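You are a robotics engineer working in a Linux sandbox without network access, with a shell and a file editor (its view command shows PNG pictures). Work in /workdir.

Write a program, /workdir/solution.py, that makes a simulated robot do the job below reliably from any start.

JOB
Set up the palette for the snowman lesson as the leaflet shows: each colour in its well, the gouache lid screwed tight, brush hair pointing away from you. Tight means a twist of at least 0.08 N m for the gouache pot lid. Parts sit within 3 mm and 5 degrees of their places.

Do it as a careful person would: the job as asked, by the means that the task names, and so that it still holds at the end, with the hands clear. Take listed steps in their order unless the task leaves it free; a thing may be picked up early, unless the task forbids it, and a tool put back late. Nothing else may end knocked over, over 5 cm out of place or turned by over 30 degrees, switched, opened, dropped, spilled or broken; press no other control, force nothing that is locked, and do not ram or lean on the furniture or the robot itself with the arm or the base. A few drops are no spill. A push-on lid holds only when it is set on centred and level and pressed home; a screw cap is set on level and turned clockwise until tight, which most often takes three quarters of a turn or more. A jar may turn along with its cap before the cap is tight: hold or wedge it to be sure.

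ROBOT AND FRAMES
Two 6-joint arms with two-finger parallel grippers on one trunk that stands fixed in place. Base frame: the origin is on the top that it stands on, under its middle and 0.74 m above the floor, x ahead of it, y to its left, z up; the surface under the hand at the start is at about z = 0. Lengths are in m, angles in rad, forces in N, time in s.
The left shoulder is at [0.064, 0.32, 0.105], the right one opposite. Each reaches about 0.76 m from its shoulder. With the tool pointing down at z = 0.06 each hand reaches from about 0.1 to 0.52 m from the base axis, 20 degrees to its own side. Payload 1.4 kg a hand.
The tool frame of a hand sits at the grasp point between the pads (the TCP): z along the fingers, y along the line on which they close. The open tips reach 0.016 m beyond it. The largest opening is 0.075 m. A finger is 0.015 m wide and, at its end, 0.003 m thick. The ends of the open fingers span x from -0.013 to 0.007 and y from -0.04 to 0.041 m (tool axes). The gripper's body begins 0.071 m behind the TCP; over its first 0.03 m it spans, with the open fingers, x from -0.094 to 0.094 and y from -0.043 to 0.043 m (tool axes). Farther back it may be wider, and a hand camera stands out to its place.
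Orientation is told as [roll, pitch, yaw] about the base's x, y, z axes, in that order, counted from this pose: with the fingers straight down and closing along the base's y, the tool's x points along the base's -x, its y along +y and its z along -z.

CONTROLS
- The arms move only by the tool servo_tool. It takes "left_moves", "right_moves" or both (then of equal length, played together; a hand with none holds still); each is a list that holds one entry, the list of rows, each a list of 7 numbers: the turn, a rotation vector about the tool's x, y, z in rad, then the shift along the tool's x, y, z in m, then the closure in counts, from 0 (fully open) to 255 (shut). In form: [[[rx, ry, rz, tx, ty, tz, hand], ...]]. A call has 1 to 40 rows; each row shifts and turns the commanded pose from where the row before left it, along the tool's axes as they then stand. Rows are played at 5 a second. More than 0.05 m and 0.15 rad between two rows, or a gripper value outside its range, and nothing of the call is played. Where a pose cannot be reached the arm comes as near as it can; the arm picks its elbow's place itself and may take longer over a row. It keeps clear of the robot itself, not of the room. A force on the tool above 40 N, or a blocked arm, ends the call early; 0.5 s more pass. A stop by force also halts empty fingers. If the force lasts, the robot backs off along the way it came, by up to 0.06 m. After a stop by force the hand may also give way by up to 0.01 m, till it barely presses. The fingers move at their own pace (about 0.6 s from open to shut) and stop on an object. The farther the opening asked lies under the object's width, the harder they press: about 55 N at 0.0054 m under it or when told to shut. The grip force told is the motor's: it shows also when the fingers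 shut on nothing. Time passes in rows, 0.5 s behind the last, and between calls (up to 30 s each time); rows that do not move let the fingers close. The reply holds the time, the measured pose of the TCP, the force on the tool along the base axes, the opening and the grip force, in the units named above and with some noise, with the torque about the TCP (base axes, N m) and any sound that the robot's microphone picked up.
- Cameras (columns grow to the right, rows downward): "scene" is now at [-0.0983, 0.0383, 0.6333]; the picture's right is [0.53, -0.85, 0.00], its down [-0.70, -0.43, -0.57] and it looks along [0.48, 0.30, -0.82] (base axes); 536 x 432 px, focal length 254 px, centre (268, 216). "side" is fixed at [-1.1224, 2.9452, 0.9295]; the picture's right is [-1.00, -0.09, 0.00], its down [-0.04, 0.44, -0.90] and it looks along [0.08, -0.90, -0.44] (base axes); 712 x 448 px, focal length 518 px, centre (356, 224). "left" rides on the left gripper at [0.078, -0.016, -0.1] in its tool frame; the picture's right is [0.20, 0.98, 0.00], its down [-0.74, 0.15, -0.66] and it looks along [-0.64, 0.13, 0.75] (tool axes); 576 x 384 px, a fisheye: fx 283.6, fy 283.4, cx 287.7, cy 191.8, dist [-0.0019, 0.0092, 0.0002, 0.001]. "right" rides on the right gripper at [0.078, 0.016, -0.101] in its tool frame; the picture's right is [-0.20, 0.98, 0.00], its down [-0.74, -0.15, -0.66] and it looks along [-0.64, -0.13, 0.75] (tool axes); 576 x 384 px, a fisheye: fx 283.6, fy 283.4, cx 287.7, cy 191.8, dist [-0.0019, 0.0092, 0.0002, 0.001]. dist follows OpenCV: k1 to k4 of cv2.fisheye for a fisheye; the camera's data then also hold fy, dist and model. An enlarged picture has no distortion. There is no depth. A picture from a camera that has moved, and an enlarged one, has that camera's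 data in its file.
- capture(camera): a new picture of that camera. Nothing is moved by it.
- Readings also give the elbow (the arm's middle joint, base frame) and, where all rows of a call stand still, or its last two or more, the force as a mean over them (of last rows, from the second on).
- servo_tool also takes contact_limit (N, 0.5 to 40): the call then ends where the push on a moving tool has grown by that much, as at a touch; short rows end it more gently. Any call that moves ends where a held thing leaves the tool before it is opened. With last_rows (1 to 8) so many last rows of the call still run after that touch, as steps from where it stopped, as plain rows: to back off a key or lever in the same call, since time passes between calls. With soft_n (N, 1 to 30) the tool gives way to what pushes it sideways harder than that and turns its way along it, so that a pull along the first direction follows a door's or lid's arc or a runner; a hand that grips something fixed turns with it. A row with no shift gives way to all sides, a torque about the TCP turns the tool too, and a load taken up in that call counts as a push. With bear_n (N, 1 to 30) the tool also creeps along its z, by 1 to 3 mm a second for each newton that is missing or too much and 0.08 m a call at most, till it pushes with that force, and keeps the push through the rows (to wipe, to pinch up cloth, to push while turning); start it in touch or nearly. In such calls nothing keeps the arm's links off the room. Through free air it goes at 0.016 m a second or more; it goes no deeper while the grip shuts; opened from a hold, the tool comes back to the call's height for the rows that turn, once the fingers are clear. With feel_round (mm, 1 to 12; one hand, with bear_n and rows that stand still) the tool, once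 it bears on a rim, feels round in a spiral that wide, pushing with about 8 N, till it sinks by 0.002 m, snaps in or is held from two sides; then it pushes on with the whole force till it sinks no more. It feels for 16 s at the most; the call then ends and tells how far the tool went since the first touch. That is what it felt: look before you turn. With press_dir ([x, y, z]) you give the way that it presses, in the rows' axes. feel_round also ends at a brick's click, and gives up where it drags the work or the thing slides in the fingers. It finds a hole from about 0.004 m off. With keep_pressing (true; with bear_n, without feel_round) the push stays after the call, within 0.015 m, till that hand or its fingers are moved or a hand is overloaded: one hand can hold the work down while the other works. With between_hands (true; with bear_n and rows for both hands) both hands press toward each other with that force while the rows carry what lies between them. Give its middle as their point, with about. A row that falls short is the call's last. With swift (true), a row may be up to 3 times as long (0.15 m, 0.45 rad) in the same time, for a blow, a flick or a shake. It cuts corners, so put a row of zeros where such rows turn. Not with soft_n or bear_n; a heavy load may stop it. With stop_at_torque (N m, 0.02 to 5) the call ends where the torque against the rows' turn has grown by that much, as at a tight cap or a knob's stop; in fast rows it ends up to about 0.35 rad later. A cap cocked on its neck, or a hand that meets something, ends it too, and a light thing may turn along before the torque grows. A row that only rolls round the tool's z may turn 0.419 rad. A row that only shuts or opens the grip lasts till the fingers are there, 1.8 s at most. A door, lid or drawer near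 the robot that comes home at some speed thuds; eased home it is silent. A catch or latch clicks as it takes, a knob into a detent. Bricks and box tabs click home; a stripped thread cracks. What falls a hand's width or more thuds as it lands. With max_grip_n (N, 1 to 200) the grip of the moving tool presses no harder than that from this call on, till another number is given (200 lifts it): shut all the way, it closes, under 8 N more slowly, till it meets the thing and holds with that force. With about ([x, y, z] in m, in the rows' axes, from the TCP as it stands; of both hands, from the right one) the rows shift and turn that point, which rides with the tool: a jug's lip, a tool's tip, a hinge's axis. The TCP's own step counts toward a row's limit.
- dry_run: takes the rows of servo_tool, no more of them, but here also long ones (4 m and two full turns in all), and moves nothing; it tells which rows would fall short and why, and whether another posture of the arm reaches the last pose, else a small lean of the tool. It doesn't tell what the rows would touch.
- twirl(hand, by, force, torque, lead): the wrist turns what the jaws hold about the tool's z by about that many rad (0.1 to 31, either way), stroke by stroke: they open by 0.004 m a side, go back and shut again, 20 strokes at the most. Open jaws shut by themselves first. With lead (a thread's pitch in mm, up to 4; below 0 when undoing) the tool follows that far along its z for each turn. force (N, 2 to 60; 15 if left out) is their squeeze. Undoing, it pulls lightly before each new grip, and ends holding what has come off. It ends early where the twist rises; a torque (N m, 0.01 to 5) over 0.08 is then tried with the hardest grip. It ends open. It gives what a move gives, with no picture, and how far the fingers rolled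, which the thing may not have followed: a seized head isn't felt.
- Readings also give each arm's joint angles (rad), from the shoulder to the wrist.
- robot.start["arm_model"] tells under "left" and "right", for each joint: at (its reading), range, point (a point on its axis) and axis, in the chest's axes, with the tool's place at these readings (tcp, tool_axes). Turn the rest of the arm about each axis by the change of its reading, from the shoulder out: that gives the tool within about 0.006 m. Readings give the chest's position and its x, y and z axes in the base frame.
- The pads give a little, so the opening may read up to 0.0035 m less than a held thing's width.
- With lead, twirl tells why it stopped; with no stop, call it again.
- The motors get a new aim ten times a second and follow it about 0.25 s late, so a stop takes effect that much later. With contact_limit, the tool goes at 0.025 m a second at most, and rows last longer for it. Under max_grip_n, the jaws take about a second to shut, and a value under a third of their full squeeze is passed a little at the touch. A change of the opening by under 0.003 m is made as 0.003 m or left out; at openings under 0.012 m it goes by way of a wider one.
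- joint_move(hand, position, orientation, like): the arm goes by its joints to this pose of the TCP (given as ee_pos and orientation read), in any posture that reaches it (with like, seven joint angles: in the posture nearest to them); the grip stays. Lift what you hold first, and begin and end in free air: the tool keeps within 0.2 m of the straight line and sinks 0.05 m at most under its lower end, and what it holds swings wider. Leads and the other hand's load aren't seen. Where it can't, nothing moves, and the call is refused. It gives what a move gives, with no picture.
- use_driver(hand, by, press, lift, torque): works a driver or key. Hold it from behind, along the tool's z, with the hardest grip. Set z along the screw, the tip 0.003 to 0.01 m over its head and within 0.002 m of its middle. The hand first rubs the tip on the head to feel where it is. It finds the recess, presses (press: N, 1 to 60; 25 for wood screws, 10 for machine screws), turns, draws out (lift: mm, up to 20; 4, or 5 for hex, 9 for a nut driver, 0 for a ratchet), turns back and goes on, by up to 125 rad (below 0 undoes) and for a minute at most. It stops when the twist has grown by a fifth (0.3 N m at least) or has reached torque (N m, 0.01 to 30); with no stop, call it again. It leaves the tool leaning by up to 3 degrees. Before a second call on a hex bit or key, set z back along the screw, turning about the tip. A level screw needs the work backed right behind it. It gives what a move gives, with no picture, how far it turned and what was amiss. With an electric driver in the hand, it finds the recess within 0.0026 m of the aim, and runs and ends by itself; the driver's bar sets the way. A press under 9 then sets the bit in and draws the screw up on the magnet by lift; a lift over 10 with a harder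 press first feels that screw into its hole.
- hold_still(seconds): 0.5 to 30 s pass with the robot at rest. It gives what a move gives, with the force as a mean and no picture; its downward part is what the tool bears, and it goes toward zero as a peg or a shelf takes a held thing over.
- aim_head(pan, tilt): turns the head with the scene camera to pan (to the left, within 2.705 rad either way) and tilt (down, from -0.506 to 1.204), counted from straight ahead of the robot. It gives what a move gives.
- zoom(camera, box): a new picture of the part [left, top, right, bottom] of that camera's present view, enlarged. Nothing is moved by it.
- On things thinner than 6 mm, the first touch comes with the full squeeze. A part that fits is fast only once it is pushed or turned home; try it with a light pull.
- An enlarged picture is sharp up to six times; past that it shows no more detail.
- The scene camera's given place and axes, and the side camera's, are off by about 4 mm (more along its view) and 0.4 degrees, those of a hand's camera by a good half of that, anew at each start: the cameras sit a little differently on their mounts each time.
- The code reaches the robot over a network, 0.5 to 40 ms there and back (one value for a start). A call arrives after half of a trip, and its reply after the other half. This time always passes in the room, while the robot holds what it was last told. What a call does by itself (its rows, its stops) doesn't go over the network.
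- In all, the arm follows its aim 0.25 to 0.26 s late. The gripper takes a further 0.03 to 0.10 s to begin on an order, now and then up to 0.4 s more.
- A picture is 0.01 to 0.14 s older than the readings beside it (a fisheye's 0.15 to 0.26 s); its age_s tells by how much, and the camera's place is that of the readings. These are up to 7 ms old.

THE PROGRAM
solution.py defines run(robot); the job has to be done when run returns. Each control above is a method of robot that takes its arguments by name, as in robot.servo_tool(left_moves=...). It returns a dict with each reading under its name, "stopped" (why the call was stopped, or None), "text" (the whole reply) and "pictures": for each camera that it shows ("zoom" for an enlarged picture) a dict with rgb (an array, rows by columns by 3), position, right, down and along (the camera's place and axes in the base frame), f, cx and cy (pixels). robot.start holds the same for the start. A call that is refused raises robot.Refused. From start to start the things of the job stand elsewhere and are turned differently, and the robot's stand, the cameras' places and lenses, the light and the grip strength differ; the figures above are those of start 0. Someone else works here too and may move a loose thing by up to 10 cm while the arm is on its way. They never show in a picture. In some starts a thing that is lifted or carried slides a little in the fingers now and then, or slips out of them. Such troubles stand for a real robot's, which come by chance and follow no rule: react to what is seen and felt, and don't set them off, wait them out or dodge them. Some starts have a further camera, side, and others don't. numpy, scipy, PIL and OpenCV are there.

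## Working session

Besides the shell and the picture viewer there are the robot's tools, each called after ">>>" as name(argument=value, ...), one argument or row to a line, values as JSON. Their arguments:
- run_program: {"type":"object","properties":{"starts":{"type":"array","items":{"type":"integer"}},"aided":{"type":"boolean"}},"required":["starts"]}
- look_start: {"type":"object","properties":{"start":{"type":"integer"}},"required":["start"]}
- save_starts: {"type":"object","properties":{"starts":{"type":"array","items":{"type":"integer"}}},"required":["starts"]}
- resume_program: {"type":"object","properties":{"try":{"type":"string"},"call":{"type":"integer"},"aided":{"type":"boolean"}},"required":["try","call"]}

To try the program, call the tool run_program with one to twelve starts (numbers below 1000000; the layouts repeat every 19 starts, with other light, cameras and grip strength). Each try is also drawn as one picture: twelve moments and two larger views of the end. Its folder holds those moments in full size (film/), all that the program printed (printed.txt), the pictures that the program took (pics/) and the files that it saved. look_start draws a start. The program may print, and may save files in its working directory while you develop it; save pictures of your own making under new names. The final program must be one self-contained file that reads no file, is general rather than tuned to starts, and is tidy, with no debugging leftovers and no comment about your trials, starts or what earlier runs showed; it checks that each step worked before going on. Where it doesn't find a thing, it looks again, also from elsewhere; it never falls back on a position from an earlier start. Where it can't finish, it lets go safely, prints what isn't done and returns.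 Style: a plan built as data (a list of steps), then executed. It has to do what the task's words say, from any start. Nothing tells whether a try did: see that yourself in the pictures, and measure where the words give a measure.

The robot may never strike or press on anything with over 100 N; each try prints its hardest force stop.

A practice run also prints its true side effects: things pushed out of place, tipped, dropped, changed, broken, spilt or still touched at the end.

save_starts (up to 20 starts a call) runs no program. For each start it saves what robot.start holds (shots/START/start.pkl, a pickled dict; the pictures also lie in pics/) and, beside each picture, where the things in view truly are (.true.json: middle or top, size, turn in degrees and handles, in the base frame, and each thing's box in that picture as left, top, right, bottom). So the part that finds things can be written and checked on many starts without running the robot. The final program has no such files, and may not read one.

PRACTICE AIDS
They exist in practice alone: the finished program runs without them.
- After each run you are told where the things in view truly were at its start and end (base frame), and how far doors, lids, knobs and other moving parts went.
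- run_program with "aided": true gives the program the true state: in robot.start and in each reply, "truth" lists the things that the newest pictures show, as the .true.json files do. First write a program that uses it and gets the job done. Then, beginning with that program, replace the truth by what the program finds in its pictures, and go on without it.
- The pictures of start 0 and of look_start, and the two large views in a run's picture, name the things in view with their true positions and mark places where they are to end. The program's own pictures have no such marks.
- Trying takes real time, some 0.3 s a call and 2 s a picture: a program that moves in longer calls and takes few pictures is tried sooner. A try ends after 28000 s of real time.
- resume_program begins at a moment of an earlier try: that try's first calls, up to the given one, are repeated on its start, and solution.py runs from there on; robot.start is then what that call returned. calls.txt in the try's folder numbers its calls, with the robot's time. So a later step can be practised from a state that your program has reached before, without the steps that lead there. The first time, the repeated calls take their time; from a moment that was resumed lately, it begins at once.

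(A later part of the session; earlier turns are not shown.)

```bash
cd /workdir && ls && wc -l src/*.py
```

```text
__pycache__
build.py
dev.py
devrun.py
devtail.py
dims.py
dims2.py
e1.py
e10.py
e11.py
e12.py
e13.py
e14.py
e15.py
e2.py
e3.py
e4.py
e5.py
e6.py
e7.py
e8.py
e9.py
ed.py
fit.py
h.py
lib.py
mont.py
pics
runs
shots
solution.py
src
start0
t1.py
t10.py
t11.py
t12.py
t13.py
t14.py
t15.py
t16.py
t17.py
t18.py
t19.py
t2.py
t20.py
t21.py
t22.py
t23.py
t24.py
t25.py
t26.py
t27.py
t28.py
t29.py
t3.py
t30.py
t31.py
t32.py
t33.py
t34.py
t35.py
t36.py
t37.py
t38.py
t39.py
t4.py
t40.py
t41.py
t42.py
t43.py
t44.py
t45.py
t46.py
t47.py
t48.py
t49.py
t5.py
t50.py
t51.py
t52.py
t53.py
t54.py
t55.py
t56.py
t57.py
t58.py
t59.py
t6.py
t7.py
t8.py
t9.py
tr.sh
truth.pkl
v
x1.py
x2.py
x3.py
x4.py
x5.py
x6.py
   104 src/a_geometry.py
   247 src/b_vision.py
   183 src/c_shapes.py
   290 src/d_arm.py
   151 src/e_desk.py
   194 src/f_finding.py
    67 src/g_motion.py
   235 src/h_grasps.py
   627 src/i_job.py
  2098 total
```

```bash
cd /workdir && cat src/a_geometry.py src/b_vision.py
```

```text
"""Sets up the watercolour palette as the leaflet shows.

The head camera surveys the desk; the hand cameras then fit edge models of the
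palette and of each part, which steers every grasp and every insertion.
Poses are 4 x 4 matrices in the base frame, lengths are in m, angles in rad.
"""
import contextlib
import copy
import functools
import itertools
from collections import namedtuple

import cv2
import numpy as np
from numpy.lib.stride_tricks import sliding_window_view
from numpy.linalg import inv, norm
from scipy.optimize import least_squares, linear_sum_assignment
from scipy.spatial.transform import Rotation

# ---------------------------------------------------------------- geometry

X, Y, Z = np.eye(3)
FINGERS_DOWN = np.diag([-1.0, 1.0, -1.0])
MM = 0.001
DEG = np.pi / 180


class Trouble(Exception):
    """A step did not work out; it uses up this many of the step's attempts."""

    def __init__(self, words, attempts=1):
        super().__init__(words)
        self.attempts = attempts


def rot(vector):
    return cv2.Rodrigues(np.asarray(vector, float))[0]


def rotvec(matrix):
    return Rotation.from_matrix(matrix[:3, :3]).as_rotvec()


def grid(*axes):
    return np.stack(np.meshgrid(*axes, indexing="ij"), -1).reshape(-1, len(axes))


def pose(position=(0, 0, 0), matrix=np.eye(3)):
    result = np.eye(4)
    result[:3, :3], result[:3, 3] = matrix, position
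    return result


def turned(vector):
    return pose(matrix=rot(vector))


def twist(six):
    return pose(six[:3], rot(six[3:]))


def untwist(frame):
    return np.r_[frame[:3, 3], rotvec(frame)]


def apply(frame, points):
    return np.asarray(points, float) @ frame[:3, :3].T + frame[:3, 3]


def raised(frame, height):
    return pose(height * Z) @ frame


def wrap(angle):
    return (angle + np.pi) % (2 * np.pi) - np.pi


def unit(vectors):
    return vectors / (norm(vectors, axis=-1, keepdims=True) + 1e-12)


def tilt_of(frame):
    return np.arccos(np.clip(frame[2, 2], -1, 1))


def yaw_of(frame):
    return np.arctan2(frame[1, 0] - frame[0, 1], frame[0, 0] + frame[1, 1])


def gap(first, second):
    """Distance and angle between two poses."""
    return norm(first[:3, 3] - second[:3, 3]), norm(rotvec(first[:3, :3].T @ second[:3, :3]))


def between(first, second, share):
    turn = rotvec(first[:3, :3].T @ second[:3, :3])
    return pose(first[:3, 3] + share * (second[:3, 3] - first[:3, 3]), first[:3, :3] @ rot(share * turn))


def rigid(columns):
    left, _, right = np.linalg.svd(np.array(columns, float).T)
    return left @ right


# ------------------------------------------------------------------ pictures

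BORDER = 120
UNSEEN = 80


def sample(image, pixels):
    flat = pixels.reshape(-1, pixels.shape[-2], 2).astype(np.float32)
    values = cv2.remap(image, flat[..., 0], flat[..., 1], cv2.INTER_LINEAR, borderMode=cv2.BORDER_REPLICATE)
    return values.reshape(pixels.shape[:-1] + image.shape[2:])


class View:
    """A picture with its camera; frame is the camera's pose."""

    def __init__(self, picture):
        self.rgb = picture["rgb"]
        self.image = cv2.GaussianBlur(self.rgb.astype(np.float32), (0, 0), 0.7)
        self.size = np.array(self.rgb.shape[1::-1])
        self.focal = np.array([picture["f"], picture.get("fy", picture["f"])])
        self.centre = np.array([picture["cx"], picture["cy"]])
        self.dist = np.array(picture["dist"]) if picture.get("model") == "fisheye" else None
        self.frame = pose(picture["position"], rigid([picture["right"], picture["down"], picture["along"]]))
        self.hidden = np.zeros(self.rgb.shape[:2], np.uint8)
        self.spread = {}
        self.white = None

    def bend(self, angle):
        return np.polyval([*self.dist[::-1], 1], angle * angle)

    def pixels(self, local):
        if self.dist is None:
            return local[..., :2] / np.maximum(local[..., 2:], 1e-3) * self.focal + self.centre
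        radius = norm(local[..., :2], axis=-1, keepdims=True) + 1e-12
        angle = np.minimum(np.arctan2(radius, local[..., 2:]), 1.6)
        return local[..., :2] * (angle * self.bend(angle) / radius) * self.focal + self.centre

    def project(self, points):
        return self.pixels(apply(inv(self.frame), points))

    def on_level(self, pixels, height):
        """Where the rays through these pixels meet a level plane."""
        flat = (np.asarray(pixels, float) - self.centre) / self.focal
        radius = norm(flat, axis=-1, keepdims=True) + 1e-12
        angle = np.arctan(radius) if self.dist is None else radius / self.bend(radius / self.bend(radius))
        rays = np.concatenate([flat / radius * np.sin(angle), np.cos(angle)], -1) @ self.frame[:3, :3].T
        return self.frame[:3, 3] + rays * (height - self.frame[2, 3]) / np.minimum(rays[..., 2:], -0.02)

    def shows(self, pixels):
        inside = ((pixels > 4) & (pixels < self.size - 5)).all(-1)
        if self.dist is not None:
            inside &= norm((pixels - self.centre) / self.focal, axis=-1) < 1.0
        index = np.clip(pixels, 0, self.size - 1).astype(int)
        return inside & (self.hidden[index[..., 1], index[..., 0]] == 0)

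    def scale(self, point):
        """Pixels for each metre at this point."""
        local = apply(inv(self.frame), point)
        return self.focal[0] / max(local[2] if self.dist is None else norm(local), 0.03)

    def box(self, point, radius, aspect):
        """The part of the picture round this point, for an enlargement."""
        half = np.minimum(radius * self.scale(point) * np.array([aspect, 1]), self.size / 2 - 1)
        middle = np.clip(self.project(point), half, self.size - 1 - half)
        return [int(value) for value in (*(middle - half), *(middle + half))]

    def outline(self, points):
        return cv2.convexHull(np.clip(self.project(points), -2000, 2000).astype(np.int32))

    def hide(self, points, rim=5):
        """Marks what lies behind the hull of these points as not seen."""
        hull = self.outline(points)
        cv2.fillConvexPoly(self.hidden, hull, 1)
        cv2.polylines(self.hidden, [hull], True, 1, rim)

    def without(self, hulls):
        """The same picture with these hulls hidden as well."""
        view = copy.copy(self)
        view.hidden = self.hidden.copy()
        for points in hulls:
            if apply(inv(self.frame), points)[:, 2].min() > 0.01:
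                view.hide(points)
        return view

    def edge_maps(self, reach):
        """Edge strength for 16 directions and then for 8 unsigned ones, spread over some pixels."""
        if reach not in self.spread:
            image = cv2.GaussianBlur(self.image, (0, 0), 0.7)
            level = image.mean(2, keepdims=True) + 30
            across, along = (cv2.Sobel(image, -1, *order, scale=0.25) / level for order in ((1, 0), (0, 1)))
            maps = np.zeros((24,) + image.shape[:2], np.float32)
            whole = norm(across, axis=2) ** 2 + norm(along, axis=2) ** 2 + 1e-6
            for k in range(8):
                slope = -across * np.float32(np.cos(k * np.pi / 8)) - along * np.float32(np.sin(k * np.pi / 8))
                power = norm(slope, axis=2) ** 2
                maps[16 + k] = np.clip(np.sqrt(power / 3) / 0.06 - 0.15, 0, 1) * (power / whole) ** 4
                falling = slope.sum(2) > 0
                maps[k], maps[k + 8] = maps[16 + k] * falling, maps[16 + k] * ~falling
            disc = cv2.getStructuringElement(cv2.MORPH_ELLIPSE, (2 * reach + 1,) * 2)
            maps = np.stack([cv2.GaussianBlur(cv2.dilate(m, disc), (0, 0), 0.4 * reach)
                             for m in (255 * maps).astype(np.uint8)])
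            maps[:, self.hidden > 0] = UNSEEN
            self.spread[reach] = np.pad(maps, ((0, 0), (BORDER, BORDER), (BORDER, BORDER)), constant_values=UNSEEN)
        return self.spread[reach]


# -------------------------------------------------------------- edge fitting
# An edge model is an array of samples, each of four vectors: the point, the
# edge's direction, the way to its darker side (zero if either side may be the
# darker one) and the normal of the face that it lies on (zero if always seen).

NOWHERE = np.zeros(3)
Fit = namedtuple("Fit", "frame score seen covariance")


def line(start, end, dark=NOWHERE, face=NOWHERE, step=2.5 * MM):
    start, end = np.array(start, float), np.array(end, float)
    count = max(2, int(norm(end - start) / step))
    shares = (np.arange(count)[:, None] + 0.5) / count
    return np.stack(np.broadcast_arrays(start + shares * (end - start), unit(end - start), dark, face), 1)


def rectangle(centre, first, second, outward, face=NOWHERE, corner=0.0, step=2.5 * MM):
    """A rectangle with these half sides; outward is 1 if it is darker outside, -1 if inside."""
    sides = []
    for half, other in ((first, second), (-first, second), (second, first), (-second, first)):
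        run = other - corner * unit(other)
        sides.append(line(centre + half - run, centre + half + run, outward * unit(half), face, step))
    return np.concatenate(sides)


def circle(centre, radius, outward, face=NOWHERE, count=36):
    angles = np.arange(count)[:, None] * 2 * np.pi / count
    spokes = np.cos(angles) * X + np.sin(angles) * Y
    return np.stack(np.broadcast_arrays(centre + radius * spokes, np.cross(Z, spokes), outward * spokes, face), 1)


def cylinder_sides(eye, radius, bottom, top, outward):
    """The outline of an upright cylinder's wall as seen from the eye, with its foot."""
    distance = norm(eye[:2])
    foot = circle(bottom * Z, radius, outward)
    foot[:, 3] = unit(foot[:, 0] * [1, 1, 0])
    parts = [foot]
    if distance > 1.05 * radius:
        for sign in (1, -1):
            spoke = rot(sign * np.arccos(radius / distance) * Z) @ (eye * [1, 1, 0] / distance)
            parts.append(line(radius * spoke + bottom * Z, radius * spoke + top * Z, outward * spoke))
    return np.concatenate(parts)


def facing(edges, eye):
    slant = (unit(eye - edges[:, 0]) * edges[:, 3]).sum(1)
    return edges[(slant > 0.2) | ~edges[:, 3].any(1)]


def imaged(view, model, frame):
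    """The samples that face the camera, their pixels and their image normals, which point to the dark side."""
    local = inv(view.frame) @ frame
    eye = -local[:3, 3] @ local[:3, :3]
    edges = facing(model(eye), eye)
    points = apply(local, edges[:, 0])
    pixels = view.pixels(points)
    run, dark = (view.pixels(points + 1e-4 * edges[:, k] @ local[:3, :3].T) - pixels for k in (1, 2))
    normals = unit(run)[:, ::-1] * [-1, 1]
    normals[(normals * dark).sum(1) < 0] *= -1
    pixels[points[:, 2] < 0.02] = -1e4
    return edges, pixels, normals


def find_edges(view, edges, pixels, normals, reach):
    """Each sample's offset along its normal to a clear edge nearby, and that edge's strength."""
    steps = np.arange(-reach - 1.5, reach + 1.6, 0.5)
    spots = pixels[:, None] + steps[:, None] * normals[:, None]
    sideways = normals[:, None, ::-1] * [-1, 1]
    profile = sum(sample(view.image, spots + k * sideways) for k in (-1.5, 0, 1.5)) / 3
    drop = profile[:, :-4] - profile[:, 4:]
    strength = np.sqrt((drop ** 2).mean(2))
    allowed = (drop.sum(2) > 0) | ~edges[:, 2].any(1)[:, None]
    before, here, after = strength[:, :-2], strength[:, 1:-1], strength[:, 2:]
    contrast = here / (profile[:, 3:-3].mean(2) + 30)
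    peaks = (here >= before) & (here > after) & allowed[:, 1:-1] & (contrast > 0.018)
    rating = peaks * np.sqrt(np.minimum(contrast, 0.15)) * np.exp(-0.5 * (steps[3:-3] / (0.6 * reach)) ** 2)
    best = np.arange(len(pixels)), rating.argmax(1)
    shift = 0.25 * (before[best] - after[best]) / np.minimum(before[best] - 2 * here[best] + after[best], -1e-9)
    found = rating[best] > 0
    return (steps[3:-3][best[1]] + shift) * found, contrast[best] * found


def refine(views, model, frame, prior, spread, reaches=(6, 4, 3, 2, 2)):
    """Moves the model onto the pictures' edges; spread is the prior's doubt along and about its own axes."""
    stiffness = 1 / np.asarray(spread) ** 2
    for reach in reaches:
        targets, seen = [], 0.0
        for view in views:
            edges, pixels, normals = imaged(view, model, frame)
            shown = view.shows(pixels)
            edges, pixels, normals = edges[shown], pixels[shown], normals[shown]
            if len(edges) > 5:
                seen = max(seen, shown.mean())
                offsets, contrast = find_edges(view, edges, pixels, normals, reach)
                targets.append((view, edges[:, 0], pixels + offsets[:, None] * normals, normals, contrast))
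        if not targets:
            return Fit(frame, 0.0, 0.0, np.diag(1 / stiffness))
        trust = np.minimum(np.concatenate([target[4] for target in targets]) / 0.06, 1)

        def misses(trial):
            return np.concatenate([((view.project(apply(trial, points)) - aims) * normals).sum(1)
                                   for view, points, aims, normals, _ in targets])

        miss = misses(frame)
        slopes = np.stack([(misses(frame @ twist(1e-5 * axis)) - miss) / 1e-5 for axis in np.eye(6)], 1)
        change, away = np.zeros(6), untwist(inv(prior) @ frame)
        for width in (0.6 * reach, 0.4 * reach, 0.3 * reach):
            weights = trust / (1 + ((miss + slopes @ change) / width) ** 2) ** 2 / (2 * width) ** 2
            information = slopes.T @ (slopes * weights[:, None]) + np.diag(stiffness)
            change = -np.linalg.solve(information, slopes.T @ (weights * miss) + stiffness * away)
        frame = frame @ twist(change)
    agreement = trust * np.exp(-0.5 * (misses(frame) / 0.8) ** 2)
    return Fit(frame, agreement.mean(), seen, inv(information))


def scan(view, model, frames, radius, peaks=1):
    """Slides the model, in each of these poses, over the picture; gives scores and poses, the best first."""
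    scale = view.scale(frames[0][:3, 3])
    reach = int(np.clip(round(1.2 * MM * scale), 2, 5))
    span = min(int(radius * scale / reach) + 1, (BORDER - 30) // reach)
    windows = sliding_window_view(view.edge_maps(reach), (2 * span * reach + 1,) * 2, (1, 2))[..., ::reach, ::reach]
    matches = []
    for frame in frames:
        edges, pixels, normals = imaged(view, model, frame)
        some = slice(None, None, 1 + len(edges) // 100)
        bins = np.round(np.arctan2(normals[some, 1], normals[some, 0]) * 8 / np.pi).astype(int) % 16
        bins = np.where(edges[some, 2].any(1), bins, 16 + bins % 8)
        corners = np.round(pixels[some]).astype(int) + BORDER - span * reach
        inside = ((corners >= 0) & (corners < windows.shape[2:0:-1])).all(1)
        if inside.sum() < 10:
            continue
        total = windows[bins[inside], corners[inside, 1], corners[inside, 0]].sum(0, dtype=np.float32)
        scores = (total + UNSEEN * (~inside).sum()) / (255 * len(inside))
        for _ in range(peaks):
            row, column = np.unravel_index(scores.argmax(), scores.shape)
            pixel = view.project(frame[:3, 3]) + reach * (np.array([column, row]) - span)
            matches.append((scores[row, column], pose(view.on_level(pixel, frame[2, 3]), frame[:3, :3])))
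            cv2.circle(scores, (int(column), int(row)), int(0.02 * scale / reach), 0, -1)
    return sorted(matches, key=lambda match: -match[0])
```

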